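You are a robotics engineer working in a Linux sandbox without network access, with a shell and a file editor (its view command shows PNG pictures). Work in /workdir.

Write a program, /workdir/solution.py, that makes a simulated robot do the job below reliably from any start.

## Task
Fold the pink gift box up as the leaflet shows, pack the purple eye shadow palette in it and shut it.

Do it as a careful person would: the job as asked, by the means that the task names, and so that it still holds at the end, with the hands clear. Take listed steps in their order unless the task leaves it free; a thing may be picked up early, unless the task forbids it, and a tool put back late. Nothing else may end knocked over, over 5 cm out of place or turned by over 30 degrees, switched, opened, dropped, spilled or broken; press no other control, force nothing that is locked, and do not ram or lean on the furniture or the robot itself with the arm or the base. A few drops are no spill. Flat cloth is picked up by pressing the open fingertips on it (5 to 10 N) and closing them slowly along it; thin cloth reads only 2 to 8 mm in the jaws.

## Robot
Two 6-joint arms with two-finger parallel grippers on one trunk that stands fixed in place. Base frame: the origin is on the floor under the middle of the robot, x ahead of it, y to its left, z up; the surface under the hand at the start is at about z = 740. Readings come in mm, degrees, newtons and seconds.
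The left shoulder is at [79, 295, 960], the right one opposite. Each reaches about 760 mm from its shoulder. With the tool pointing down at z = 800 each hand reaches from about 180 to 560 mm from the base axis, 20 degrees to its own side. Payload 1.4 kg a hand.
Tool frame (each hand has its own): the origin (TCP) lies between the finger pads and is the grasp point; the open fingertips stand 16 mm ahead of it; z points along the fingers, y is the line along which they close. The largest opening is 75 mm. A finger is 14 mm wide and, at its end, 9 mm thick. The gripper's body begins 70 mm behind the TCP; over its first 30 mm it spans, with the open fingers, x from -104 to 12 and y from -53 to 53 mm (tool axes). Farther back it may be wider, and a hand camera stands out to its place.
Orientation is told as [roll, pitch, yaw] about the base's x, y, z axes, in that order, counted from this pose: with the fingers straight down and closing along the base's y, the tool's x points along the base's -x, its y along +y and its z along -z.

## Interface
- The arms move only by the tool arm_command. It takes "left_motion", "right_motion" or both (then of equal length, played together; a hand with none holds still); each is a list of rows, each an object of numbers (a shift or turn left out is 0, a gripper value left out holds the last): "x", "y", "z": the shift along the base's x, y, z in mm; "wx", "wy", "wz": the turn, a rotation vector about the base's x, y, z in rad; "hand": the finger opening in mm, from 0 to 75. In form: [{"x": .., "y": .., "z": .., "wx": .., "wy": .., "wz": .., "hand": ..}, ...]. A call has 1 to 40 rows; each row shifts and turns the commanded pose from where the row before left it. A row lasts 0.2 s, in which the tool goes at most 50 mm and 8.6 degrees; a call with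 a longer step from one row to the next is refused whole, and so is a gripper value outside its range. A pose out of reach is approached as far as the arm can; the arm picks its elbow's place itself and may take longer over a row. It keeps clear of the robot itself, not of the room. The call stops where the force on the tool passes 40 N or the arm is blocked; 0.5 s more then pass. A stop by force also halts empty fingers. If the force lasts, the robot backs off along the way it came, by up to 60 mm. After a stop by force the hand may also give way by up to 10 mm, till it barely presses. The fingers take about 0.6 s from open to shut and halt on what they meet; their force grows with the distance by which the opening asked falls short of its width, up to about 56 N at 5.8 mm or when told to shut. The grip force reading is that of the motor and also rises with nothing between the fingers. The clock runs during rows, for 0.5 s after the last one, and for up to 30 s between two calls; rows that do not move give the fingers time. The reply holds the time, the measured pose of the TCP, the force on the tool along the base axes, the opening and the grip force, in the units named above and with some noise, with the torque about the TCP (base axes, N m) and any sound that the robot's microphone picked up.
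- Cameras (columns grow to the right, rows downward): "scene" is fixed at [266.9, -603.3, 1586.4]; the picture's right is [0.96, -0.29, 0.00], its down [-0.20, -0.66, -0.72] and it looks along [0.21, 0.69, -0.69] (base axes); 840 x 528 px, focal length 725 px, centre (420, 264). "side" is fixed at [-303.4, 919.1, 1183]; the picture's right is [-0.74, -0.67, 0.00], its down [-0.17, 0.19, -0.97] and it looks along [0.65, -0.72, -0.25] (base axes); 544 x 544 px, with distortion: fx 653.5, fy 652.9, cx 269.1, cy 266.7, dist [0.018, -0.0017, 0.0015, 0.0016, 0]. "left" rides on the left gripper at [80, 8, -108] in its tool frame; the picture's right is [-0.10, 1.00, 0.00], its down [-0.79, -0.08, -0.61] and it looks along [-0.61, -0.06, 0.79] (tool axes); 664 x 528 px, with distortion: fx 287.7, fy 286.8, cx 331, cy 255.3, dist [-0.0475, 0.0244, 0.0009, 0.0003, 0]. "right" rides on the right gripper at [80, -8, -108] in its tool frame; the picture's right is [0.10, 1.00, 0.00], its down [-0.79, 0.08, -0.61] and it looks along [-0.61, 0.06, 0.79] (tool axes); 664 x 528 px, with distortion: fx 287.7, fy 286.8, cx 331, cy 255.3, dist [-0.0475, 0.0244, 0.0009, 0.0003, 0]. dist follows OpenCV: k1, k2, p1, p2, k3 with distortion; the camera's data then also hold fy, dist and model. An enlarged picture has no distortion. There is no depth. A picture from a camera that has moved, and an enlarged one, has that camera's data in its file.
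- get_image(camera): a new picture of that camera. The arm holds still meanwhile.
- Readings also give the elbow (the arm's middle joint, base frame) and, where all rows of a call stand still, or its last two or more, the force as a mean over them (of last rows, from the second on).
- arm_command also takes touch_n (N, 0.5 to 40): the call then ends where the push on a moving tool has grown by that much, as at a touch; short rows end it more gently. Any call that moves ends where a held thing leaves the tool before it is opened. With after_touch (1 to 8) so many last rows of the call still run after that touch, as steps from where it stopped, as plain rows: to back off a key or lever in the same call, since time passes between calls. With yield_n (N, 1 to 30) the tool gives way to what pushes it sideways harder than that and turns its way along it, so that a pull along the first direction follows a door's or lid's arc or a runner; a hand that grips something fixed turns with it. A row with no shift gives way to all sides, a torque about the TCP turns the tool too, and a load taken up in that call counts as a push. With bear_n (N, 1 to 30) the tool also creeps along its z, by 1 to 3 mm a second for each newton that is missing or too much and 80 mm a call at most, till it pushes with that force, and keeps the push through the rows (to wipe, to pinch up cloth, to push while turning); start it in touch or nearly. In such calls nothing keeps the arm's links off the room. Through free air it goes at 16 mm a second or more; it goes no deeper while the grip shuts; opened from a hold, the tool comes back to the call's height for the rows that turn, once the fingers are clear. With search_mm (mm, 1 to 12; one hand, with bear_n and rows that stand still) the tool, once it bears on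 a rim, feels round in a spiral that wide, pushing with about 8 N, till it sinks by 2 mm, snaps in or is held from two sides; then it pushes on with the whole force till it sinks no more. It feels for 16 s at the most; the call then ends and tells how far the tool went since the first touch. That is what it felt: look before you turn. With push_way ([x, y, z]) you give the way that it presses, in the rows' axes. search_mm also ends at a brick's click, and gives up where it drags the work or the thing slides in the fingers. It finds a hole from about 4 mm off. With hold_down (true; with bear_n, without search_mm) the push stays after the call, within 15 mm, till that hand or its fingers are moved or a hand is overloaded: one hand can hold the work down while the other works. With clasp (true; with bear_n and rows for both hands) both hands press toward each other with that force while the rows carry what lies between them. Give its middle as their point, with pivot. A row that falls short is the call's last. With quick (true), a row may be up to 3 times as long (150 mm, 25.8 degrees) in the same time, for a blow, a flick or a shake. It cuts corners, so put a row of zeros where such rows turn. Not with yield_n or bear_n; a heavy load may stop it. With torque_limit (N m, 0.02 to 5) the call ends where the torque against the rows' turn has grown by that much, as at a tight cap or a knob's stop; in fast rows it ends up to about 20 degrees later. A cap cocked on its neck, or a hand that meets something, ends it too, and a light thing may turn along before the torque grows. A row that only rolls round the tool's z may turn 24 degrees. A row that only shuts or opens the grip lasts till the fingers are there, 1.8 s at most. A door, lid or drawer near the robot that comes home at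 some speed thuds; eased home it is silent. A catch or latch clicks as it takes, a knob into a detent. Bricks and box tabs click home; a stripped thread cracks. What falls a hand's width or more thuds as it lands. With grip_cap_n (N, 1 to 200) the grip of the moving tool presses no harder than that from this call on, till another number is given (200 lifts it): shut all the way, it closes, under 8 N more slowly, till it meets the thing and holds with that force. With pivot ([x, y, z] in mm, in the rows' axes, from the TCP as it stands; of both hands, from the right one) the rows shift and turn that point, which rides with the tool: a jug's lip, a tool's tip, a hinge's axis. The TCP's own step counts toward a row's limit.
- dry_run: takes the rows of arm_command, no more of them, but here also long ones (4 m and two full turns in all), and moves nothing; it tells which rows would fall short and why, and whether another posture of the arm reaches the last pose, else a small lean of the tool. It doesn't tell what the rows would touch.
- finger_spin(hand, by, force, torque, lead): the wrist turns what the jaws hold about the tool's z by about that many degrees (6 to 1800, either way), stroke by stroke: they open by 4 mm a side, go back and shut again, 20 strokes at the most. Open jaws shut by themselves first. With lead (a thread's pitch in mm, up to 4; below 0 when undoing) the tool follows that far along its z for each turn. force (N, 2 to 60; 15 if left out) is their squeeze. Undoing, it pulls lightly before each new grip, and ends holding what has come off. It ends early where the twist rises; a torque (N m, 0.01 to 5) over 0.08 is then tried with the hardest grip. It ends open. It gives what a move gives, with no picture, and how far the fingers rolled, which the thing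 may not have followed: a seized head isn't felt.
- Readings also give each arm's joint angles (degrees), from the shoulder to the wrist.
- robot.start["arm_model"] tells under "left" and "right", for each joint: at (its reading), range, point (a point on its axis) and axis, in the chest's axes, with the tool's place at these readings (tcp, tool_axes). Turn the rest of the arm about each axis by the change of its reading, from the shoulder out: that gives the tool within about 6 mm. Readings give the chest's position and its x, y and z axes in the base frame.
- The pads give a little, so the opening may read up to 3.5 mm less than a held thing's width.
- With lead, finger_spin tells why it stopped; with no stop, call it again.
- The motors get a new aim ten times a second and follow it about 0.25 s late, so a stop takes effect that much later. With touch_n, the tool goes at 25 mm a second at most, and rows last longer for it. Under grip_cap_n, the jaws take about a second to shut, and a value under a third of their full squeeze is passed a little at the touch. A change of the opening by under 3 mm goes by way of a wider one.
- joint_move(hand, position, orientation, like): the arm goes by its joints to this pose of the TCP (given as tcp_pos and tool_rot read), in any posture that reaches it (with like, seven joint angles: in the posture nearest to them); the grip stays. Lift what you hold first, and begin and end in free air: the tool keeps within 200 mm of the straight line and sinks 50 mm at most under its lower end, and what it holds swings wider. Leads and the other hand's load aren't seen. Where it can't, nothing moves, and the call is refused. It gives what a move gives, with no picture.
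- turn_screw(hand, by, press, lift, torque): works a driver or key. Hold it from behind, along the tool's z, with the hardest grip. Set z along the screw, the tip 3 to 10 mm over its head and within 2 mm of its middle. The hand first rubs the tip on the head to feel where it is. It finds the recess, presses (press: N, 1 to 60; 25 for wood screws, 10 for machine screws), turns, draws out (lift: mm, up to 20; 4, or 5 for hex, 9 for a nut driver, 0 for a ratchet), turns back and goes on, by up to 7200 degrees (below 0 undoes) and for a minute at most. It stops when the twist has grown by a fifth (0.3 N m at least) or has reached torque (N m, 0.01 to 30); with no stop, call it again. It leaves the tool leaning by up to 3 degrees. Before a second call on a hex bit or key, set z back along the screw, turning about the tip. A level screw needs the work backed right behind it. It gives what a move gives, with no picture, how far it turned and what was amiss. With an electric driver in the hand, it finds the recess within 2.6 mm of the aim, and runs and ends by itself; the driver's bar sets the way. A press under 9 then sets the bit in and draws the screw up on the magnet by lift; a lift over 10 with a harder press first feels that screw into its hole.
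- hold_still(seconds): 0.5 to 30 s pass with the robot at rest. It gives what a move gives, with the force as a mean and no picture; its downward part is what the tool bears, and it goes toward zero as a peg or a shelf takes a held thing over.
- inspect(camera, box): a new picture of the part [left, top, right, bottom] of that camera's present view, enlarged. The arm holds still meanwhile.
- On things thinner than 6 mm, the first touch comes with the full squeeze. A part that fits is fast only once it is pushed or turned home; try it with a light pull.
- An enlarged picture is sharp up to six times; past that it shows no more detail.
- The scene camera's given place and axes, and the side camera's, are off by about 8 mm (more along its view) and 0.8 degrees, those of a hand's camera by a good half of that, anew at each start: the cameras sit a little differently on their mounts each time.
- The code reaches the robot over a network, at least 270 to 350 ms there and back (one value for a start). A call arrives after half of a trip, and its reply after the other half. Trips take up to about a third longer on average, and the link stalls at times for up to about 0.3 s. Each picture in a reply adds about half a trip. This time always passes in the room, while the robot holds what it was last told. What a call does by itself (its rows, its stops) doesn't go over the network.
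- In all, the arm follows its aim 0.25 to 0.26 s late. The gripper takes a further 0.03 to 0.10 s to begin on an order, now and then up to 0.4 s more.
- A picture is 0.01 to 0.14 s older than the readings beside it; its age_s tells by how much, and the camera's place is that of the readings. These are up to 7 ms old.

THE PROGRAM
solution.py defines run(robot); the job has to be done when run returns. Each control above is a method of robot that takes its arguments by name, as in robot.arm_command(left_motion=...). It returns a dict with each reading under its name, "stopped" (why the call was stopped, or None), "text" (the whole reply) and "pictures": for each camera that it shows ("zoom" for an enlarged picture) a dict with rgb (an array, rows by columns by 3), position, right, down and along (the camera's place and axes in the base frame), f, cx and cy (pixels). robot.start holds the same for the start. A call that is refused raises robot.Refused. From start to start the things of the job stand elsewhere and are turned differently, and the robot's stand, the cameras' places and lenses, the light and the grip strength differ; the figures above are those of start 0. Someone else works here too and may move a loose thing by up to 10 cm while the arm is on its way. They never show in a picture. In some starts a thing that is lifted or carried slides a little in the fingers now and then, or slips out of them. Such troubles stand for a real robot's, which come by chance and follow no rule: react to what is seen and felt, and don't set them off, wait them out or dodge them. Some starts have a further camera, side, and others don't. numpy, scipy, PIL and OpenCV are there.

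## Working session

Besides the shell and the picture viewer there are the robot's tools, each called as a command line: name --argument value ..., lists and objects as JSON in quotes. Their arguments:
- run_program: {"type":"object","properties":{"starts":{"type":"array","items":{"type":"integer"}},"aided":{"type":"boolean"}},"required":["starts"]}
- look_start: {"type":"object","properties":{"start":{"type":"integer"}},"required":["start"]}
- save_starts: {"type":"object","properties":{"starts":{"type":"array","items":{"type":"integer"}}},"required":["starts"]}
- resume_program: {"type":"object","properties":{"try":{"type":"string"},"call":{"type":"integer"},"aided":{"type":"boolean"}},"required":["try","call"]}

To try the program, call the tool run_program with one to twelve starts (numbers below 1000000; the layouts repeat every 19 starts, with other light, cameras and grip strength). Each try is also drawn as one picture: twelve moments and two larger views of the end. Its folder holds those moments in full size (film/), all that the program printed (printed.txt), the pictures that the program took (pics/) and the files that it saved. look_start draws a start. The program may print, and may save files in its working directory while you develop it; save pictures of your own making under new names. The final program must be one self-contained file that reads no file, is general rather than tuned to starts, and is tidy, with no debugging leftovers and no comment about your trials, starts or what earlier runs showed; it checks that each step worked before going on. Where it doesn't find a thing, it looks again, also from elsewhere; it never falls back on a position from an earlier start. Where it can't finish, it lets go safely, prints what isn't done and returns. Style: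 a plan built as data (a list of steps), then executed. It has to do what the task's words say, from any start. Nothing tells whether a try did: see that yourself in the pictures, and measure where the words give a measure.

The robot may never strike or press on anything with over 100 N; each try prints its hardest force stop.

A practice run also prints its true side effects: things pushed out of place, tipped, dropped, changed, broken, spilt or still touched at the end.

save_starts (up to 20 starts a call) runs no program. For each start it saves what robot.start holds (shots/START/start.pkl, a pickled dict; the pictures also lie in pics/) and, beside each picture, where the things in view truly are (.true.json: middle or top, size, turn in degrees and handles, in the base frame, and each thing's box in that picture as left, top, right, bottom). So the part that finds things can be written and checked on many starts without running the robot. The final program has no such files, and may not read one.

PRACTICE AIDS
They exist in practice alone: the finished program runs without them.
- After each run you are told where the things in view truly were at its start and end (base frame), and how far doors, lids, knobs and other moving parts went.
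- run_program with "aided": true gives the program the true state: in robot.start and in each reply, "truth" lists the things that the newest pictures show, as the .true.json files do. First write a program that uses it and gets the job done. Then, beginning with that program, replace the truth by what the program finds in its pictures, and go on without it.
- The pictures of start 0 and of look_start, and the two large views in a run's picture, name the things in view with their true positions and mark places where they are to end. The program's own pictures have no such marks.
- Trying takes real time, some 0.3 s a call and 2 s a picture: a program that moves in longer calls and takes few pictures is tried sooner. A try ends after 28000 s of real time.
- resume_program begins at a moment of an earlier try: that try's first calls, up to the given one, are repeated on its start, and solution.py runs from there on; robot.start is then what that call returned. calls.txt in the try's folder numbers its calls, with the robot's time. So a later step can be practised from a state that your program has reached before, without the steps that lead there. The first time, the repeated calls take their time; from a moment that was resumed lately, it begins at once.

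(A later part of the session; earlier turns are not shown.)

```bash
cd /workdir && cat vis.py track.py
```

```text
from core import *

CARD = 3.0
MIDDLE = vec(0, 45, 0)
LIGHT = vec(-0.15, 0.18, 0.6)


def _panels():
    """Each panel of the blank: its parent, a point and the direction of its crease, and its outline."""
    def whole(*half):
        return list(half) + [(-x, y) for x, y in half[::-1]]
    panels = {
        "base": (None, (0, 0), (1, 0), whole((76.5, -56.6), (76.5, 56.6))),
        "front": ("base", (0, -56.6), (-1, 0), whole((77.8, -99.7), (77.8, -60.5), (76.5, -56.6))),
        "top": ("front", (0, -99.7), (-1, 0), whole((74, -106.3), (74, -99.7))),
        "inner": ("top", (0, -106.3), (-1, 0), whole((70.7, -146.9), (74, -106.3))),
        "back": ("base", (0, 56.6), (1, 0), whole((76.5, 56.6), (76.5, 99.4))),
        "lid": ("back", (0, 99.4), (1, 0), whole((72.3, 99.4), (72.3, 202.5))),
        "flap": ("lid", (0, 202.5), (1, 0), whole((67, 202.5), (55.2, 236.7)))}
    for k, n in ((1, "R"), (-1, "L")):
        def mirror(*outline):
            return [(k * x, y) for x, y in outline][::k]
        panels["side" + n] = "base", (k * 76.5, 0), (0, -k), mirror((76.5, -53.2), (119.5, -53.2), (119.5, 53.2), (76.5, 53.2))
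        panels["fear" + n] = "side" + n, (0, -53.2), (-1, 0), mirror((79.7, -108.8), (107.7, -108.8), (118, -89), (118, -53.2), (79.7, -53.2))
        panels["bear" + n] = "side" + n, (0, 53.2), (1, 0), mirror((79.7, 53.2), (118, 53.2), (118, 83), (107.3, 103.2), (79.7, 103.2))
        panels["wing" + n] = "lid", (k * 72, 0), (0, -k), mirror((72, 105.5), (78, 106.5), (86.3, 112.3), (97, 125), (107, 143.7), (107, 181.8), (72, 195))
        panels["tab" + n] = "inner", (0, 0), (1, 0), mirror((26, -149.9), (58, -149.9), (59.5, -146.9), (24.5, -146.9))
    return panels


PANELS = _panels()
NAMES = list(PANELS)
HINGES = [n for n in NAMES[1:] if not n.startswith("tab")]
OUTLINES = [np.array(PANELS[n][3], float) for n in NAMES]
SLOTS = [np.array([(k * 24, -52), (k * 60.3, -52), (k * 60.3, -47.8), (k * 24, -47.8)]) for k in (1, -1)]
CORNERS = np.array([[(*outline[min(i, len(outline) - 1)], 0, 1) for i in range(7)] for outline in OUTLINES])
CENTRES = np.array([(*outline.mean(0), CARD / 2, 1) for outline in OUTLINES])


def frames(angles):
    """Pose of each panel in the box's frame."""
    F = {None: np.eye(4)}
    for name, (parent, point, axis, _) in PANELS.items():
        F[name], angle = F[parent], angles.get(name, 0)
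        if angle:
            T = rx(angle * axis[0]) if axis[0] else ry(angle * axis[1])
            pivot = vec(*point, CARD / 2)
            T[:3, 3] = pivot - T[:3, :3] @ pivot
            F[name] = F[parent] @ T
    return np.array([F[n] for n in NAMES])


def faces(F):
    """Shifts the panels' poses, given in a camera's frame, to the faces of the card that the camera sees."""
    inside = (F[:, :3, 2] * F[:, :3, 3]).sum(1) < -CARD / 2
    return np.where(inside[:, None, None], F @ shift(z=CARD), F)


def _bounds(outline):
    along = np.roll(outline, -1, 0) - outline
    out = np.c_[along[:, 1], -along[:, 0]] / np.linalg.norm(along, axis=1)[:, None]
    return out, (out * outline).sum(1) + 0.01


def _rim(step=4):
    """Points along all edges of the panels: panel, place and direction."""
    rows = []
    for i, outline in list(enumerate(OUTLINES)) + [(0, slot) for slot in SLOTS]:
        for a, b in zip(outline, np.roll(outline, -1, 0)):
            length = np.linalg.norm(b - a)
            n = max(1, round(length / step))
            rows += [(i, *(a + u * (b - a)), 0, 1, *(b - a) / length, 0, 0) for u in (np.arange(n) + 0.5) / n]
    rows = np.array(rows)
    return rows[:, 0].astype(int), rows[:, 1:5], rows[:, 5:]


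BOUNDS = list(map(_bounds, OUTLINES))
RIM_PANEL, RIM, RIM_WAY = _rim()


def cast(F, rays):
    """Depth and number of the first panel on each ray; F holds the panels' poses in the camera's frame."""
    depth, panel = np.full(len(rays), np.inf), np.full(len(rays), -1)
    for i, (normals, offsets) in enumerate(BOUNDS):
        eye, ways = inv(F[i])[:3, 3], rays @ F[i, :3, :3]
        t = -eye[2] / (ways[:, 2] + 1e-12)
        P = eye[:2] + t[:, None] * ways[:, :2]
        hit = (P @ normals.T < offsets).all(1) & (t > 0) & (t < depth)
        if i == 0:
            hit &= (np.abs(np.abs(P[:, 0]) - 42.15) > 18.15) | (np.abs(P[:, 1] + 49.9) > 2.1)
        depth[hit], panel[hit] = t[hit], i
    return depth, panel


def sample(layer, uv):
    return cv2.remap(layer, *np.moveaxis(np.float32(uv), -1, 0), cv2.INTER_LINEAR)


class View:
    """A picture with its camera's pose and the layers that tell card, table and palette apart."""
    COARSE = 3

    def __init__(self, picture):
        self.f, self.c = vec(picture["f"], picture.get("fy", picture["f"])), vec(picture["cx"], picture["cy"])
        self.rgb = picture["rgb"]
        if "dist" in picture:
            K = np.array([(self.f[0], 0, self.c[0]), (0, self.f[1], self.c[1]), (0, 0, 1)])
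            self.rgb = cv2.undistort(self.rgb, K, vec(*picture["dist"]))
        u, _, v = np.linalg.svd(np.array([picture["right"], picture["down"], picture["along"]], float).T)
        self.pose = shift(*picture["position"])
        self.pose[:3, :3] = u @ v
        smooth = cv2.GaussianBlur(np.float32(self.rgb), (0, 0), 0.7)
        red, green, blue = np.moveaxis(np.log(smooth + 6), -1, 0)
        self.magenta, self.warmth, self.peak = red + blue - 2 * green, red - blue, smooth.max(2)
        self.light = (red + green + blue) / 3
        pink = np.clip((self.magenta - 0.14) / 0.2, -1, 1)
        sure = np.maximum(ramp(self.peak, 45, 70), ramp(self.magenta, 0.25, 0.35)) * ramp(self.warmth, 0.02, 0.1)
        self.pink = pink * np.where(pink > 0, sure, ramp(self.peak, 60, 85))
        table = (self.pink <= np.percentile(self.pink, 20) + 0.1)
        self.table_magenta, self.table_light = np.median(self.magenta[table]), np.percentile(self.light[table], 70)
        over = self.magenta - self.table_magenta
        card = ramp(over, 0.28, 0.4) * sure - ramp(over, 0.2, 0.08) * ramp(self.peak, 40, 65)
        h, w = np.array(pink.shape) // self.COARSE
        self.card, small = (cv2.resize(np.float32(layer[:h * self.COARSE, :w * self.COARSE]), (w, h), interpolation=cv2.INTER_AREA)
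                            for layer in (card, self.light))
        self.shade = small - self.table_light + 2.7
        self.steps = [np.clip(step / 0.25, -1, 1) for step in (small[2:] - small[:-2], small[:, 2:] - small[:, :-2])]

    def project(self, P):
        return self.c + self.f * P[..., :2] / np.maximum(P[..., 2:3], 1)

    def rays(self, uv):
        return np.c_[(uv - self.c) / self.f, np.ones(len(uv))]

    def shades(self, F):
        """How light each panel's visible face should be; F holds their poses in the camera's frame."""
        normals = F[:, :3, 2] * -np.sign((F[:, :3, 2] * F[:, :3, 3]).sum(1))[:, None]
        return normals @ self.pose[:3, :3].T @ LIGHT

    def likeness(self, panels):
        """How well a coarse drawing of panels that stand so, with their pale cut edges, agrees with the picture."""
        solid = inv(self.pose) @ panels
        F = faces(solid)
        P = np.concatenate([CORNERS @ T.transpose(0, 2, 1) for T in (F, solid, solid @ shift(z=CARD))], 1)
        uv = (self.project(P) + 0.5) / self.COARSE - 0.5
        low = np.clip(uv.min((0, 1)) - 2, 0, np.array(self.card.shape[::-1]) - 4).astype(int)
        high = np.clip(uv.max((0, 1)) + 3, low + 4, self.card.shape[::-1]).astype(int)
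        corners, shades = np.int32((uv - low) * 16), self.shades(F) + 2
        lying = (panels[:, 2] * CENTRES).sum(1) < TABLE + 4
        distance = np.linalg.norm((F[:, :3] @ CENTRES[:, :, None])[..., 0], axis=1)
        drawing = np.zeros((high - low)[::-1], np.float32)
        for i in np.argsort(-distance - 1000 * lying):
            if not lying[i] and NAMES[i].startswith(("wing", "flap", "side")):
                cv2.fillConvexPoly(drawing, cv2.convexHull(corners[i, 7:]), -1, shift=4)
            cv2.fillConvexPoly(drawing, corners[i, :7], float(shades[i]), shift=4)
        part = np.s_[low[1]:high[1], low[0]:high[0]]
        drawn = drawing > 0
        card, off = self.card[part][drawn], np.abs(self.shade[part][drawn] - drawing[drawn])
        score = (card - np.maximum(card, 0) * ramp(off, 0.4, 0.9)).sum() + (0.5 - self.card[part][drawing < 0].clip(0)).sum()
        for steps, a, b in zip(self.steps, (drawing[2:], drawing[:, 2:]), (drawing[:-2], drawing[:, :-2])):
            step = a - b
            y, x = np.nonzero((np.abs(step) > 0.15) & (a > 0) & (b > 0))
            step = np.clip(step[y, x] / 0.35, -1, 1)
            score += (np.maximum(steps[y + low[1], x + low[0]] * step, 0) - 0.25 * np.abs(step)).sum()
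        return float(score)

    def edges(self, F, reach, inner=True):
        """Finds the panels' visible edges in the picture: rim points, their normals and how far out along these they lie."""
        P = np.einsum("nij,nj->ni", F[RIM_PANEL], RIM)
        uv = self.project(P)
        k = np.nonzero((P[:, 2] > 15) & (uv > 4).all(1) & (uv < np.array(self.pink.shape[::-1]) - 5).all(1))[0]
        if not len(k):
            return k, uv[k], P[k, 2]
        uv, depth = uv[k], P[k, 2]
        along = self.project(P[k] + 0.1 * np.einsum("nij,nj->ni", F[RIM_PANEL[k]], RIM_WAY[k])) - uv
        normal = along[:, ::-1] * (1, -1) / (np.linalg.norm(along, axis=1)[:, None] + 1e-9)
        probes = uv + vec(-3, -0.15, 0.15, 3)[:, None, None] * normal
        far, hit = (a.reshape(4, -1) for a in cast(F, self.rays(probes.reshape(-1, 2))))
        shade = self.shades(F)[hit]
        shown = np.abs(far[1:3].min(0) - depth) < 3
        outline = shown & ((hit[0] < 0) == (hit[1] < 0)) & ((hit[2] < 0) == (hit[3] < 0)) & ((hit[1] < 0) != (hit[2] < 0))
        border = inner & (hit >= 0).all(0) & shown & (hit[1] != hit[2]) & (np.abs(shade[0] - shade[3]) > 0.2)
        normal[np.where(outline, hit[0] < 0, shade[0] < shade[3])] *= -1
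        keep = outline | border
        k, uv, normal, outline = k[keep], uv[keep], normal[keep], outline[keep, None]
        if not len(k):
            return k, uv, depth[keep]
        out = np.arange(-reach - 3, reach + 3.1, 0.5)
        line = uv[:, None] + out[:, None] * normal[:, None]
        pink = sample(self.pink, line)
        profile = np.where(outline, pink, sample(self.light, line))
        before, after, inside, outside = (np.lib.stride_tricks.sliding_window_view(a, 6, 1).mean(2)[:, part]
                                        for a in (profile, pink) for part in (np.s_[:-7], np.s_[7:]))
        clear = np.where(outline, (before > 0.35) & (after < -0.35), (before - after > 0.12) & (inside > 0) & (outside > 0))
        merit = np.where(clear, (before - after) * np.where(outline, 1, 3) - 0.3 * np.abs(out[6:-6]) / reach, -9)
        best = merit.argmax(1) + 6
        near = np.take_along_axis(profile, best[:, None] + np.arange(-5, 6), 1)
        high, low = near[:, :3].max(1)[:, None], near[:, -3:].min(1)[:, None]
        offset = out[best] - 2.75 + 0.5 * np.clip((near - low) / (high - low + 1e-6), 0, 1).sum(1)
        found = clear.any(1)
        return k[found], normal[found], ((uv * normal).sum(1) + offset)[found]


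def fit(views, model, spread, reaches, inner=True, start=None):
    """Fits the panels' edges to the pictures; model(x) gives the panels' poses in each camera's frame.

    Returns x, its covariance and what each edge point misses, in pixels."""
    x = np.zeros(len(spread)) if start is None else start
    for reach in reaches:
        found = [view.edges(faces(F), reach, inner) for view, F in zip(views, model(x))]
        def misses(x):
            return np.concatenate([(view.project(np.einsum("nij,nj->ni", faces(F)[RIM_PANEL[k]], RIM[k])) * normal).sum(1) - offset
                                   for view, F, (k, normal, offset) in zip(views, model(x), found)])
        miss = misses(x)
        J = np.array([misses(x + step) - miss for step in np.diag(spread) / 100]).T * 100
        for i in range(4):
            scale = max(0.8, reach / (2 + 2 * i))
            weight = 1 / (1 + (miss / scale) ** 2) / max(1.5, scale) ** 2
            H = J.T @ (J * weight[:, None]) + np.eye(len(x))
            x = x - spread * np.linalg.solve(H, J.T @ (weight * miss) + x / spread)
            miss = misses(x)
    return x, np.linalg.inv(H) * np.outer(spread, spread), miss
from vis import *

CELL, AREA, WORKPLACE = 4, (0, -400, 900, 600), (290, -240, 640, 160)
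LEAST_ANGLE, MOST_ANGLE = -6, 103
PALETTE = vec(48, 27, 18)
PALETTE_CORNERS = PALETTE * [(x, y, z) for x in (-1, 1) for y in (-1, 1) for z in (0, 1)]


def from_above(view, layer, z=TABLE + 2):
    """A layer of a picture as it lies on a level plane."""
    x, y = np.meshgrid(np.arange(AREA[0], AREA[2], CELL), np.arange(AREA[1], AREA[3], CELL))
    P = apply(inv(view.pose), np.dstack([x, y, 0 * x + z]))
    return np.float32(sample(np.float32(layer), view.project(P)) * (P[..., 2] > 20))


def rim_of(place, half):
    """Points around a rectangle that lies at a place."""
    return apply(flat(place), [(x * half[0], y * half[1], 0) for x, y in product((-1, 0, 1), repeat=2)])[:, :2]


def match(plan, outlines, size):
    """How well a shape, with nothing like it around it, fits at each cell of a plan."""
    shape = np.zeros((2 * size + 1, 2 * size + 1), np.uint8)
    for outline in np.int32((outlines / CELL + size) * 16):
        cv2.fillConvexPoly(shape, outline, 1, shift=4)
    ring = cv2.dilate(shape, np.ones((7, 7))) - shape
    return cv2.matchTemplate(np.pad(plan, size), np.float32((shape - 0.7 * ring) / shape.sum()), cv2.TM_CCORR)


def summit(scores):
    _, best, _, cell = cv2.minMaxLoc(scores)
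    return best, vec(*cell) * CELL + AREA[:2]


def climb(merit, place, sizes, centre=(0, 0, 0)):
    """Shifts a place, and turns it about a centre, in ever finer steps while its merit grows."""
    best = merit(place)
    for size in sizes:
        for _ in range(12):
            sway = np.radians(0.5) * apply(rz(place[2] - 90), centre)
            steps = size * np.array([(1, 0, 0), (0, 1, 0), (sway[0], sway[1], 0.5)])
            score, moved = max(((merit(p), p) for p in np.r_[place + steps, place - steps]), key=first)
            if score <= best:
                break
            best, place = score, moved
    return best, place


def search_table(views, angles, count=1):
    """The likeliest places on the table of the box folded so, each with a score up to 1."""
    plans, found = [from_above(view, view.pink) for view in views], []
    corners = (CORNERS @ frames(angles).transpose(0, 2, 1))[..., :3] - MIDDLE
    for yaw in range(0, 360, 5):
        P, scores = apply(rz(yaw), corners), 0
        for view, plan in zip(views, plans):
            eye = view.pose[:3, 3] - (*CENTRE, TABLE)
            scores = scores + match(plan, eye[:2] + (P[..., :2] - eye[:2]) * eye[2] / (eye[2] - P[..., 2:]), 70)
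        score, middle = summit(scores / len(views))
        found.append((score, vec(*middle - apply(rz(yaw), MIDDLE)[:2], wrap(yaw))))
    peaks = [f for i, f in enumerate(found) if f[0] >= max(found[i - 1][0], found[(i + 1) % len(found)][0])]
    return sorted(peaks, key=first, reverse=True)[:count]


def slide(views, place, angles):
    """Moves the box over the table while its drawing gets more like the pictures."""
    F = frames(angles)
    return climb(lambda p: sum(view.likeness(flat(p) @ F) for view in views), place, (12, 5, 2), MIDDLE)


def curled(curl):
    """How the two creases of the top strip share the inner wall's turn."""
    top = np.interp(curl, (0, 20, 62, 125, 180), (0, 5, 53, 57, 88))
    return {"top": top, "inner": curl - top}


def swing(views, place, angles, expected, moved):
    """Tries the creases at other angles; those that were not worked on need strong evidence to change."""
    B, angles = flat(place), dict(angles)

    def merit(option):
        F = B @ frames({**angles, **option})
        doubt = sum(min(abs(a - expected[n]), 12) * (0.1 if n in moved else 15) for n, a in option.items())
        return sum(view.likeness(F) for view in views) - doubt

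    def choose(options):
        kept = [{name: source[name] for name in options[0]} for source in (angles, expected)]
        angles.update(max(kept + options, key=merit))

    if "front" in moved:
        choose([{"front": a, **curled(curl)} for a in range(0, 97, 6) for curl in range(0, 181, 12)])
    if "lid" in moved:
        choose([{"back": a, "lid": b} for a in range(0, 97, 6) for b in range(0, 97, 8)])
    for name in sorted(HINGES, key=lambda n: n not in moved):
        if name == "inner":
            choose([curled(curl) for curl in range(0, 185, 3)])
        elif name != "top":
            choose([{name: a} for a in range(LEAST_ANGLE, MOST_ANGLE, 3 if name in moved else 6)])
    return angles


def refine(views, place, angles, moved):
    """Fits the place, and the angles of the creases that have been bent, to the pictures' edges."""
    eyes = [inv(view.pose) for view in views]
    loose = [name for name in HINGES if name != "top" and (name in moved or angles[name])]

    def state(x):
        return place + x[:3], {**angles, **{name: angles[name] + change for name, change in zip(loose, x[3:])}}

    def model(x):
        shifted, turned = state(x)
        F, nods = flat(shifted) @ frames(turned), x[3 + len(loose):].reshape(-1, 2)
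        return [twist(np.r_[0, 0, 0, nod, 0]) @ eye @ F for eye, nod in zip(eyes, nods)]

    spread = np.r_[4, 4, 2, [3 if name in moved else 1.5 for name in loose], [0.05] * 2 * len(views)]
    return state(fit(views, model, spread, (7, 4, 3))[0])


def silhouette(view, outlines):
    """The pixels that convex pieces cover, given by their corners in the base frame."""
    drawn = np.zeros(view.pink.shape, np.uint8)
    for corners in np.clip(view.project(apply(inv(view.pose), outlines)), -9999, 9999):
        cv2.fillConvexPoly(drawn, cv2.convexHull(np.int32(corners * 16)), 1, shift=4)
    return drawn


def agreement(views, place, angles):
    """The share of the box's drawing and of the pink around it in which the two agree."""
    F, both, either = flat(place) @ frames(angles), 0, 1
    for view in views:
        drawn = silhouette(view, ((CORNERS + (0, 0, CARD / 2, 0)) @ F.transpose(0, 2, 1))[..., :3])
        near = cv2.dilate(drawn, np.ones((int(view.f[0] / 10),) * 2))
        both += ((view.pink > 0.5) & (drawn > 0)).sum()
        either += np.where(drawn, np.abs(view.pink) > 0.5, (view.pink > 0.5) & (near > 0)).sum()
    return both / either


def track(views, place, expected, moved):
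    """How well the box can be fitted to the pictures from a guess, with its place and angles."""
    angles = expected
    for _ in range(3):
        place = slide(views, place, angles)[1]
        before, angles = angles, swing(views, place, angles, expected, moved)
        if max(abs(angles[name] - before[name]) for name in HINGES) < 10:
            break
    place, angles = refine(views, place, angles, moved)
    return agreement(views, place, angles), place, angles


def align(view, place, spread, reaches):
    """The correction of a camera's pose that a picture of the flat blank asks for, with its covariance."""
    F = inv(view.pose) @ flat(place) @ frames({})
    x, covariance, miss = fit([view], lambda x: [inv(twist(x)) @ F], np.repeat(spread, 3), reaches, inner=False)
    good = len(miss) > 50 and np.mean(np.minimum(miss ** 2, 4)) < 0.5
    return (twist(x), covariance) if good else (None, None)


class TableView:
    """What a wide picture shows of the palette and of the bare table, by colours measured against the table's."""

    def __init__(self, view):
        self.view = view
        plans = [from_above(view, layer) for layer in (view.magenta, view.warmth, view.light, view.peak)]
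        (left, right), (low, high) = (np.reshape(WORKPLACE, (2, 2)) - AREA[:2]).T // CELL
        magenta, warmth, light, peak = (plan[low:high, left:right] for plan in plans)
        table = (magenta < 0.1) & (warmth > 0.05) & (peak > 70)
        self.sees_table = table.sum() > 50
        usual = [np.median(layer[table]) if self.sees_table else 0 for layer in (magenta, warmth, light)]
        magenta, warmth, light = view.magenta - usual[0], view.warmth - usual[1], view.light - usual[2]
        self.purple = ramp(magenta, 0.12, 0.25) * ramp(warmth, 0.1, 0.02) * ramp(warmth, -0.34, -0.27)
        self.purple *= ramp(light + 2 * warmth, -0.6, -0.8) * ramp(light, -0.25, -0.45) * ramp(view.peak, 15, 30)
        bare = (np.abs(magenta) < 0.1) & (np.abs(warmth) < 0.11) & (np.abs(light) < 0.6)
        self.ground = bare | ((view.pink > 0) & (light > -0.5))
        self.coloured = (magenta > 0.1) & (view.peak > 50)

    def covered(self, place, floor=0):
        return silhouette(self.view, [apply(flat(place) @ shift(z=floor), PALETTE_CORNERS)])

    def find_palette(self):
        """The place of a dark purple block with table or card around it, if there is one."""
        plan, found = from_above(self.view, self.purple - 0.5 * self.ground, TABLE + PALETTE[2]), []
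        for yaw in range(0, 180, 10):
            score, middle = summit(match(plan, apply(rz(yaw), [PALETTE_CORNERS[[0, 2, 6, 4]]])[..., :2], 20))
            found.append((score, vec(*middle, yaw)))
        mask = cv2.GaussianBlur(self.purple, (0, 0), 1) - 0.3
        place = climb(lambda p: mask[self.covered(p) > 0].sum(), max(found, key=first)[1], (6, 3, 1))[1]
        inside = self.covered(place)
        if not self.sees_table or inside.sum() < 200:
            return None
        around = cv2.dilate(inside, np.ones((int(np.sqrt(inside.sum()) / 2) + 3,) * 2)) > inside
        return place if self.purple[inside > 0].mean() > 0.42 and self.ground[around].mean() > 0.5 else None

    def palette_share(self, place):
        """How much of a palette that lay in the box at this place shows purple."""
        inside = self.covered(place, CARD) > 0
        return self.purple[inside].sum() / max(1, inside.sum())

    def room(self, palette):
        """Plans of the distance to anything but bare table, and to anything beyond the workplace that may be tall."""
        bare = self.ground | (cv2.dilate(self.covered(palette), np.ones((15, 15))) > 0)
        free, low = (cv2.medianBlur(np.uint8(from_above(self.view, mask) > 0.5), 5) for mask in (bare, bare | self.coloured))
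        low[:, :int(CENTRE[0] + 100 - AREA[0]) // CELL] = 1
        return [CELL * cv2.distanceTransform(plan, cv2.DIST_L2, 5) for plan in (free, low)]
```

```bash
cd /workdir && cat see.py hands.py job.py
```

```text
from track import *

FINGER_ENDS = np.array([(x, y, 0) for x in (-7, 7) for y in (-8, 8)])
ZOOM = {"left": (370, 294), "right": (265, 211)}
PICTURE = vec(664, 528)


class Eyes:
    """What is known of the box and the palette, and the ways to find it out."""

    def __init__(self, body):
        self.robot, self.arms = body.robot, body.arms
        self.box = self.palette = self.room = None
        self.angles, self.moved = dict.fromkeys(HINGES, 0.0), set()
        self.fix = {hand: np.eye(4) for hand in HANDS}
        self.shots, self.touches = [], []

    def base(self):
        return flat(self.box)

    def middle(self):
        return apply(self.base(), MIDDLE)[:2]

    def curl(self):
        """How far the inner wall is turned against the front wall."""
        return self.angles["top"] + self.angles["inner"]

    def camera(self, hand):
        return self.arms[hand].pose() @ self.arms[hand].camera()

    def view(self, camera):
        view = View(self.robot.get_image(camera=camera)["pictures"][camera])
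        if camera in HANDS:
            view.pose = self.camera(camera)
        return view

    def close_view(self, hand):
        """An enlarged picture of the box from a hand's camera."""
        lens, size, pose = self.robot.start["pictures"][hand], vec(*ZOOM[hand]), self.camera(hand)
        P = apply(inv(pose) @ self.base(), (CORNERS @ frames(self.angles).transpose(0, 2, 1))[..., :3].reshape(-1, 3))
        uv = lens["f"] * P[:, :2] / np.maximum(P[:, 2:], 1) + (lens["cx"], lens["cy"])
        corner = np.clip((uv.min(0) + uv.max(0) - size) / 2, 0, PICTURE - size).round()
        box = [int(side) for side in np.r_[corner, corner + size]]
        view = View(self.robot.inspect(camera=hand, box=box)["pictures"]["zoom"])
        view.pose = pose @ self.fix[hand]
        return view

    def find_blank(self, cameras=("scene", "left", "right")):
        """Finds the flat blank anywhere on the table."""
        found = []
        for camera in cameras:
            found += search_table([self.view(camera)], self.angles)
            if found[-1][0] > 0.9:
                break
        score, place = max(found, key=first)
        if score > 0.7:
            self.box = place
        return score > 0.7

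    def find_box(self):
        """Follows the box from where it was; failing that, searches the table for it."""
        views = [self.close_view(hand) for hand in HANDS]
        fits = [track(views, self.box, self.angles, self.moved)]
        self.show("fit", views, fits[0])
        if fits[0][0] < 0.92:
            fits.append(track(views, fits[0][1], self.angles, HINGES))
        if max(map(first, fits)) < 0.88:
            wide = [self.view(hand) for hand in HANDS]
            guesses = [track(wide, place, self.angles, self.moved) for _, place in search_table(wide, self.angles, 3)]
            known, self.box = self.box, max(guesses, key=first)[1]
            fits.append(track([self.close_view(hand) for hand in HANDS], self.box, self.angles, self.moved))
            self.box = known
        quality, place, angles = max(fits, key=first)
        if quality > 0.75:
            self.box, self.angles, self.moved = vec(*place[:2], wrap(place[2])), angles, set()
        return quality > 0.75

    def find_palette(self):
        """Finds the palette in the box or on the table, and notes where the table is free."""
        for camera in ("right", "scene", "left"):
            table = TableView(self.view(camera))
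            in_box = camera == "right" and self.angles["back"] > 30 and table.palette_share(self.box) > 0.25
            self.palette = self.box.copy() if in_box else table.find_palette()
            if self.palette is not None:
                self.room = table.room(self.palette)
                return True
        return False

    def room_for(self, place):
        """How much room the palette, and the hand that holds it, would have at a place."""
        distances = []
        for plan, half in zip(self.room, (PALETTE[:2] + (0, 8), (100, 40))):
            x, y = np.int32((rim_of(place, half) - AREA[:2]) / CELL).T
            distances.append(plan[y.clip(0, plan.shape[0] - 1), x.clip(0, plan.shape[1] - 1)].min())
        return min(distances[0], 10 + 2 * distances[1])

    def survey(self, hand, view):
        """Measures the hand camera's pose over the flat blank and keeps it for the calibration."""
        arm = self.arms[hand]
        correction, covariance = align(view, self.box, (15.0, 4.0), (40, 30, 15, 8, 4, 3))
        if correction is not None:
            weight = np.linalg.inv(np.linalg.cholesky(covariance + np.diag(np.repeat((0.5, 0.15), 3) ** 2)))
            self.shots.append((hand, arm.q.copy(), arm.levers(arm.q)[1], inv(self.base()) @ view.pose @ correction, weight))

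    def calibrate(self):
        """Fits the errors of both arms to the surveyed camera poses and the touches; returns what each still misses."""
        arms, guess = self.arms, self.box

        def split(x):
            return {h: CAL_MEAN + CAL_SPREAD * part for h, part in zip(HANDS, np.split(x[3:], 2))}, guess + x[:3] * (20, 20, 5)

        def misses(x):
            cal, box = split(x)
            seen = [weight @ untwist(inv(flat(box) @ pose) @ arms[h].true_pose(q, load, cal[h]) @ arms[h].camera(cal[h]))
                    for h, q, load, pose, weight in self.shots]
            felt = [[2 * (apply(arms[h].true_pose(q, load, cal[h]), FINGER_ENDS)[:, 2].min() - TABLE - CARD)]
                    for h, q, load in self.touches]
            return seen + felt

        start = np.concatenate([np.zeros(3)] + [(arms[h].cal - CAL_MEAN) / CAL_SPREAD for h in HANDS])
        x = least_squares(lambda x: np.concatenate(misses(x) + [x]), start, max_nfev=6).x
        cal, self.box = split(x)
        for hand in HANDS:
            arms[hand].recalibrate(cal[hand])
        return np.array([np.linalg.norm(miss) for miss in misses(x)])

    def fix_cameras(self):
        """Takes out what error is left of the resting cameras' poses."""
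        for hand in HANDS:
            correction = align(self.close_view(hand), self.box, (1.0, 0.3), (15, 8, 4, 3))[0]
            if correction is not None:
                self.fix[hand] = self.fix[hand] @ correction

    def show(self, *a): pass
from see import *

OTHER = {"left": "right", "right": "left"}
REST = {"left": shift(340, 330, 985) @ rz(-80) @ ry(-10) @ DOWN,
        "right": shift(330, -255, 1010) @ rz(78) @ ry(-22) @ DOWN}
LOOKOUTS = (shift(90, 0, 0), shift(-10, -50, 30), shift(40, 50, 30))


class Hands:
    """Moves of the arms that all of the work shares."""

    def __init__(self, body, eyes):
        self.body, self.eyes, self.arms = body, eyes, body.arms

    def go(self, hand, *ways, cap=None):
        return self.body.move(cap, **{hand: ways})

    def fly(self, hand, *ways):
        return self.body.free(**{hand: ways})

    def must(self, cap=None, **ways):
        """A move of one hand or both that has to get through."""
        if not self.body.move(cap, **ways):
            raise Trouble("a move was stopped")

    def best_roll(self, hand, poses):
        """Of the two ways round to set the fingers across a crease, the one that suits the arm."""
        return max((rz(roll) @ DOWN for roll in (90, -90)), key=lambda G: min(self.arms[hand].margin(T @ G) for T in poses))

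    def route(self, hand, T, opening=None, height=None):
        """Way points up, over (turning the wrist the way its range allows) and down to a pose."""
        arm, ways = self.arms[hand], []
        height = height or (815 if self.eyes.angles["back"] < 10 else 900)

        def above(P):
            for pull in np.arange(0, 0.3, 0.02):
                U = shift(*(arm.root[:2, 3] - P[:2, 3]) * pull, max(0, height - P[2, 3])) @ P
                for out in (0, 20, 40, 60):
                    if arm.margin(shift(out) @ U) > 1:
                        return shift(out) @ U
            raise Trouble("there is no way for the %s arm" % hand)

        step = gap(arm.goal, T)
        if np.linalg.norm(step[:2]) >= 25 or np.linalg.norm(step[3:]) >= 40:
            ways.append(Way(above(arm.goal), speed=150))
            start, end = (arm.plan(above(P), np.zeros(6))[0] for P in (arm.goal, T))
            for q in np.linspace(start, end, int(np.abs(end - start).max() // 15) + 2)[1:]:
                ways.append(Way(above(arm.true_pose(q, arm.levers(q)[1])), opening=opening, speed=200))
        return ways + [Way(T, opening=opening, speed=120)]

    def travel(self, hand, T, opening=None, height=None):
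        if not self.fly(hand, *self.route(hand, T, opening, height)):
            raise Trouble("the %s arm was stopped on its way" % hand)

    def can_pass(self, hand, start, *poses):
        try:
            return self.body.allows(hand, self.route(hand, start) + [Way(T) for T in poses])
        except Trouble:
            return False

    def hover(self, hand, spot, lean):
        """Closed fingertips come to stand just over a spot of the blank; returns their pose on it."""
        place = self.eyes.base() @ twist((*spot, CARD + 1, -lean, 0, 0))
        T = max((place @ rz(turn) @ DOWN for turn in (0, 180)), key=self.arms[hand].margin)
        self.travel(hand, shift(z=10) @ T, 0)
        return T

    def pinch(self, hand, T, opening):
        """Closes the fingers gently on a standing piece of card."""
        self.go(hand, Way(T, opening=opening), Way(T, opening=9, time=0.8), Way(T, opening=0, time=0.4), cap=200)
        if self.arms[hand].width < 0.7:
            raise Trouble("the fingers missed the card")

    def let_go(self):
        """Eases off, opens the fingers and draws both hands back."""
        for hand, arm in self.arms.items():
            T = arm.pose()
            if T[2, 3] > 900:
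                continue
            back = max((T @ shift(z=-40), shift(z=40) @ T, T @ shift(z=-20)), key=lambda U: min(2, arm.margin(U)))
            with suppress(Trouble, self.body.robot.Refused):
                self.go(hand, Way(T, speed=100), Way(T, opening=min(75, arm.width + 22), time=0.6), cap=200)
                self.fly(hand, Way(back))

    def rest(self, offset=np.eye(4)):
        """Brings both hands to the places from which they watch the work."""
        for attempt in range(4):
            try:
                for hand in sorted(HANDS, key=lambda h: self.arms[h].goal[2, 3], reverse=attempt % 2 == 0):
                    if np.abs(gap(self.arms[hand].goal, offset @ REST[hand])).max() > 0.5 or self.arms[hand].opening != 75:
                        self.travel(hand, offset @ REST[hand], 75)
                return
            except (Trouble, self.body.robot.Refused):
                self.let_go()
        raise Trouble("the arms cannot get back")

    def search(self, find, what):
        """Looks for something from the resting places and, failing that, from elsewhere."""
        for offset in (np.eye(4), *LOOKOUTS):
            self.rest(offset)
            if find():
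                return self.rest()
        raise Trouble("%s is nowhere to be seen" % what)

    def reach_blank(self):
        """A hand comes to stand over the flat blank; returns the hand, its pose on the card and the way to slide it."""
        B, options = self.eyes.base(), []
        path = np.r_[CENTRE - self.eyes.middle(), 0]
        for (hand, arm), y, lean in product(self.arms.items(), (0, 78, 150, -78), (0, 12, 24)):
            spot = apply(B, (0, y, CARD))
            T = shift(*spot) @ rz(heading(spot - arm.root[:3, 3])) @ ry(-lean) @ DOWN
            margin = min(arm.margin(shift(*part * path + (0, 0, z)) @ T) for part in (0, 1) for z in (-15, 60))
            options.append((min(20, margin) - lean / 4 - abs(y - 40) / 20, hand, T))
        for _, hand, T in sorted(options, key=first, reverse=True):
            if self.can_pass(hand, shift(z=45) @ T, T, shift(*path) @ T):
                self.travel(hand, shift(z=45) @ T, 0)
                return hand, T, path
        raise Trouble("no hand reaches the blank")

    def drag(self):
        """Presses the flat blank with closed fingertips and slides it to the middle of the workplace."""
        before = self.eyes.middle()
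        hand, T, path = self.reach_blank()
        if self.eyes.find_blank(("scene",)) and np.linalg.norm(self.eyes.middle() - before) > 30:
            self.rest()
            hand, T, path = self.reach_blank()
        arm, press = self.arms[hand], vec(0, 0, -8)
        for _ in range(2):
            self.must(**{hand: [Way(T), Way(T, press)]})
            T[2, 3] = arm.pose()[2, 3]
        self.show("press", hand, self.eyes.base())
        pull = press + 3.6 * path / np.linalg.norm(path)
        self.go(hand, Way(T, pull), Way(shift(*path) @ T, pull))
        T = arm.pose()
        self.go(hand, Way(T, speed=100))
        self.fly(hand, Way(shift(z=40) @ T, speed=100))

    def survey_poses(self, hand, dice):
        """Varied postures from which a hand's camera has the blank in view."""
        arm, poses = self.arms[hand], []
        while len(poses) < 8:
            T = shift(*vec(365, 130 if hand == "left" else 50) + dice.uniform(-70, 70, 2), dice.uniform(790, 850))
            T = T @ rx(dice.uniform(-30, 30)) @ ry(dice.uniform(-25, 10)) @ rz(dice.uniform(-130, 130)) @ DOWN
            eye, along = (T @ arm.mount)[:3, 3], (T @ arm.mount)[:3, 2]
            seen = eye[:2] - 0.6 * along[:2] * (eye[2] - TABLE) / along[2]
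            if arm.margin(T) > 10 and eye[2] > 850 and eye[0] > 230 and np.linalg.norm(seen - CENTRE) < 130:
                poses.append(T)
        return sorted(poses, key=lambda T: arm.solve(T)[5])

    def touch(self, hand):
        """Feels the height of the flat blank, lightly and then hard."""
        arm, spot = self.arms[hand], apply(self.eyes.base(), MIDDLE) + (10, -55, CARD)
        T = shift(*spot) @ rz(heading(spot - arm.root[:3, 3])) @ ry(-12) @ DOWN
        self.travel(hand, shift(z=15) @ T, 0)
        self.must(**{hand: [Way(T, speed=40)]})
        for force in (6, 12, 22):
            self.must(**{hand: [Way(T, (0, 0, -force))]})
            self.eyes.touches.append((hand, arm.q.copy(), arm.strain()))
        self.go(hand, Way(T, speed=100))
        self.fly(hand, Way(shift(z=20) @ T, speed=100))

    def measure_arms(self):
        """Looks at the flat blank from many postures and touches it, to learn where the hands truly are."""
        eyes, dice = self.eyes, np.random.RandomState(1)
        eyes.shots, eyes.touches = [], []
        for hand in HANDS:
            self.arms[hand].recalibrate(CAL_MEAN)
            for T in self.survey_poses(hand, dice):
                self.travel(hand, T, 75)
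                eyes.survey(hand, eyes.view(hand))
            self.rest()
        if min(sum(shot[0] == hand for shot in eyes.shots) for hand in HANDS) < 5 or eyes.calibrate().max() > 8:
            raise Trouble("the pictures of the blank do not agree")
        self.rest()
        for hand in HANDS:
            eyes.survey(hand, eyes.close_view(hand))
        for hand in HANDS:
            self.touch(hand)
            self.rest()
        misses = eyes.calibrate()
        self.show("cal", len(misses), misses.max().round(1), eyes.box, misses[-6:], *[self.arms[h].cal[[8, 24]] for h in HANDS])
        if misses.max() > 8:
            raise Trouble("the touches and the pictures do not agree")
        self.rest()
        eyes.fix_cameras()

    def show(self, *a): pass
from skills import *

FOR_SIDES, FOR_FRONT_EARS = vec(382, 113, 45), vec(336, 46, 19)
FOR_BACK_EARS, FOR_LID = vec(370, 108, -13), vec(376, 50, -5)


def clearance(place):
    """How far a palette that lies so stays from all the places that the blank will cover."""
    P = rim_of(place, PALETTE)
    distances = [np.linalg.norm(P - CENTRE, axis=1).min() - 205]
    for box in (FOR_FRONT_EARS, FOR_BACK_EARS, FOR_LID):
        out = np.abs((P - box[:2]) @ rz(box[2])[:2, :2] - (0, 43)) - (82, 194)
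        distances.append(np.where(out.max(1) > 0, np.linalg.norm(out.clip(0), axis=1), out.max(1)).min())
    return min(distances)


class Job(Folder):
    """The steps that need a choice, and the tests of whether a step is done."""

    def __init__(self, body, eyes):
        super().__init__(body, eyes)
        self.measured = self.squeezed = self.locked = False
        self.first_side = None

    def look(self, palette=False):
        self.search(self.eyes.find_box if self.measured else self.eyes.find_blank, "the box")
        if palette:
            self.search(self.eyes.find_palette, "the palette")
        self.show("LOOK")

    def at(self, place):
        return np.linalg.norm((self.eyes.box - place)[:2]) < 18 and abs(wrap(self.eyes.box[2] - place[2])) < 6

    def centred(self):
        return np.linalg.norm(self.eyes.middle() - CENTRE) < 30

    def measure(self):
        self.measure_arms()
        self.measured = True

    def can_carry(self, place, goal, most_lean, spare=3):
        return any(self.palette_grips(place, goal, most_lean, spare))

    def palette_clear(self):
        return clearance(self.eyes.palette) > 4 and self.can_carry(self.eyes.palette, FOR_LID, 20)

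    def park_palette(self):
        """Lays the palette on bare table that the blank will not need, within easy reach."""
        now, options = self.eyes.palette, []
        for place in np.array(list(product(range(330, 580, 10), range(-260, -30, 10), range(0, 180, 20))), float):
            room = min(clearance(place), self.eyes.room_for(place))
            options.append((min(room, 35) - np.linalg.norm((place - now)[:2]) / 50, room, place))
        options.sort(key=first, reverse=True)
        for least, lean in ((12, 10), (12, 20), (6, 20)):
            for _, room, place in options:
                if room > least and self.can_carry(place, FOR_LID, lean, 8) and self.can_carry(now, place, 30):
                    self.show("park", place, room)
                    return self.carry(place)
        raise Trouble("there is no free place for the palette")

    def far_side(self):
        """The side that lies further from the robot at first: the table is sure to be under it."""
        self.first_side = self.first_side or max(("sideL", "sideR"), key=lambda name: self.hinge(name)[0, 3])
        return self.first_side

    def front_rolled(self):
        return self.eyes.angles["front"] > 80 and self.eyes.curl() > 160

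    def lock_front(self):
        """Does what the front wall needs next: rolling over, pressing home, or squeezing once more."""
        press, self.squeezed = self.squeezed and self.front_rolled(), False
        if press:
            self.press_front()
            self.locked = self.body.clicks > 0
            self.eyes.angles.update(fearL=90, fearR=90)
            return
        if self.eyes.angles["front"] < 75:
            self.roll()
        else:
            self.squeeze_front()
        self.squeezed = True

    def pack(self):
        self.carry(self.eyes.box, CARD)

    def packed(self):
        return np.linalg.norm((self.eyes.palette - self.eyes.box)[:2]) < 10

    def shut(self):
        return self.eyes.angles["back"] > 80 and self.eyes.angles["back"] + self.eyes.angles["lid"] > 176


Step = namedtuple("Step", "what act done tries place palette", defaults=(None, False))


def bent(name, least):
    return lambda job: job.eyes.angles[name] >= least


def folding(what, name, to, least, place):
    return Step(what, lambda job: job.fold(name, to), bent(name, least), 12, place)


def turning(what, name, to, least, place):
    return Step(what, lambda job: job.turn_ear(name, to), bent(name, least), 4, place)


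PLAN = [
    Step("slide the blank to the middle", Job.drag, Job.centred, 6),
    Step("measure the arms", Job.measure, lambda job: job.measured, 3),
    Step("put the palette aside", Job.park_palette, Job.palette_clear, 6, palette=True),
    Step("fold the first side up", lambda job: job.fold(job.far_side(), 153), lambda job: bent(job.far_side(), 76)(job), 12),
    folding("fold the left side up", "sideL", 153, 76, FOR_SIDES),
    folding("fold the right side up", "sideR", 153, 76, FOR_SIDES),
    turning("turn the left front ear in", "fearL", 135, 70, FOR_FRONT_EARS),
    turning("turn the right front ear in", "fearR", 135, 70, FOR_FRONT_EARS),
    turning("turn the left back ear in", "bearL", 156, 84, FOR_BACK_EARS),
    turning("turn the right back ear in", "bearR", 156, 84, FOR_BACK_EARS),
    Step("lift the inner wall", Job.lift_inner, lambda job: job.eyes.curl() >= 11, 7, FOR_BACK_EARS),
    Step("raise the front wall", Job.shovel, bent("front", 28), 3, FOR_BACK_EARS),
    Step("crease the top of the front wall", Job.nip, lambda job: job.eyes.curl() >= 48, 3, FOR_LID),
    Step("roll the front wall over the ears and click it home", Job.lock_front, lambda job: job.locked and job.front_rolled(), 14, FOR_LID),
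    folding("crease the left wing", "wingL", 160, 86, FOR_LID),
    folding("crease the right wing", "wingR", 160, 86, FOR_LID),
    folding("crease the flap", "flap", 115, 56, FOR_LID),
    Step("raise the back wall", Job.raise_lid, bent("back", 15), 3, FOR_LID),
    Step("stand the back wall up", Job.stand_back, bent("back", 40), 3),
    Step("pack the palette", Job.pack, Job.packed, 6, palette=True),
    Step("shut the lid", Job.shut_lid, Job.shut, 4),
]


def carry_out(job, step):
    """Tries a step till a look shows that it is done, first bringing the box to where the arms can do it."""
    tries = moves = 0
    if job.eyes.box is None or step.palette:
        job.look(step.palette)
    while not step.done(job):
        if tries == step.tries or moves == 10:
            raise Trouble("it did not work in %d tries" % tries)
        try:
            if step.place is None or job.at(step.place):
                tries += 1
                job.show("step", step.what)
                step.act(job)
            else:
                moves += 1
                job.show("move", step.place)
                job.repose(step.place)
        except (Trouble, job.body.robot.Refused) as trouble:
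            print("%s: %s" % (step.what, trouble))
            job.show("TROUBLE", trouble)
            job.let_go()
        job.look(step.palette)


def execute(job, plan):
    for number, step in enumerate(plan):
        try:
            carry_out(job, step)
        except (Trouble, job.body.robot.Refused) as trouble:
            job.let_go()
            print("Stopped, because %s. Not done: %s." % (trouble, "; ".join(left.what for left in plan[number:])))
            return
    print("The box is folded, the palette is in it and the lid is shut.")


def run(robot):
    body = Body(robot)
    execute(Job(body, Eyes(body)), PLAN)
```

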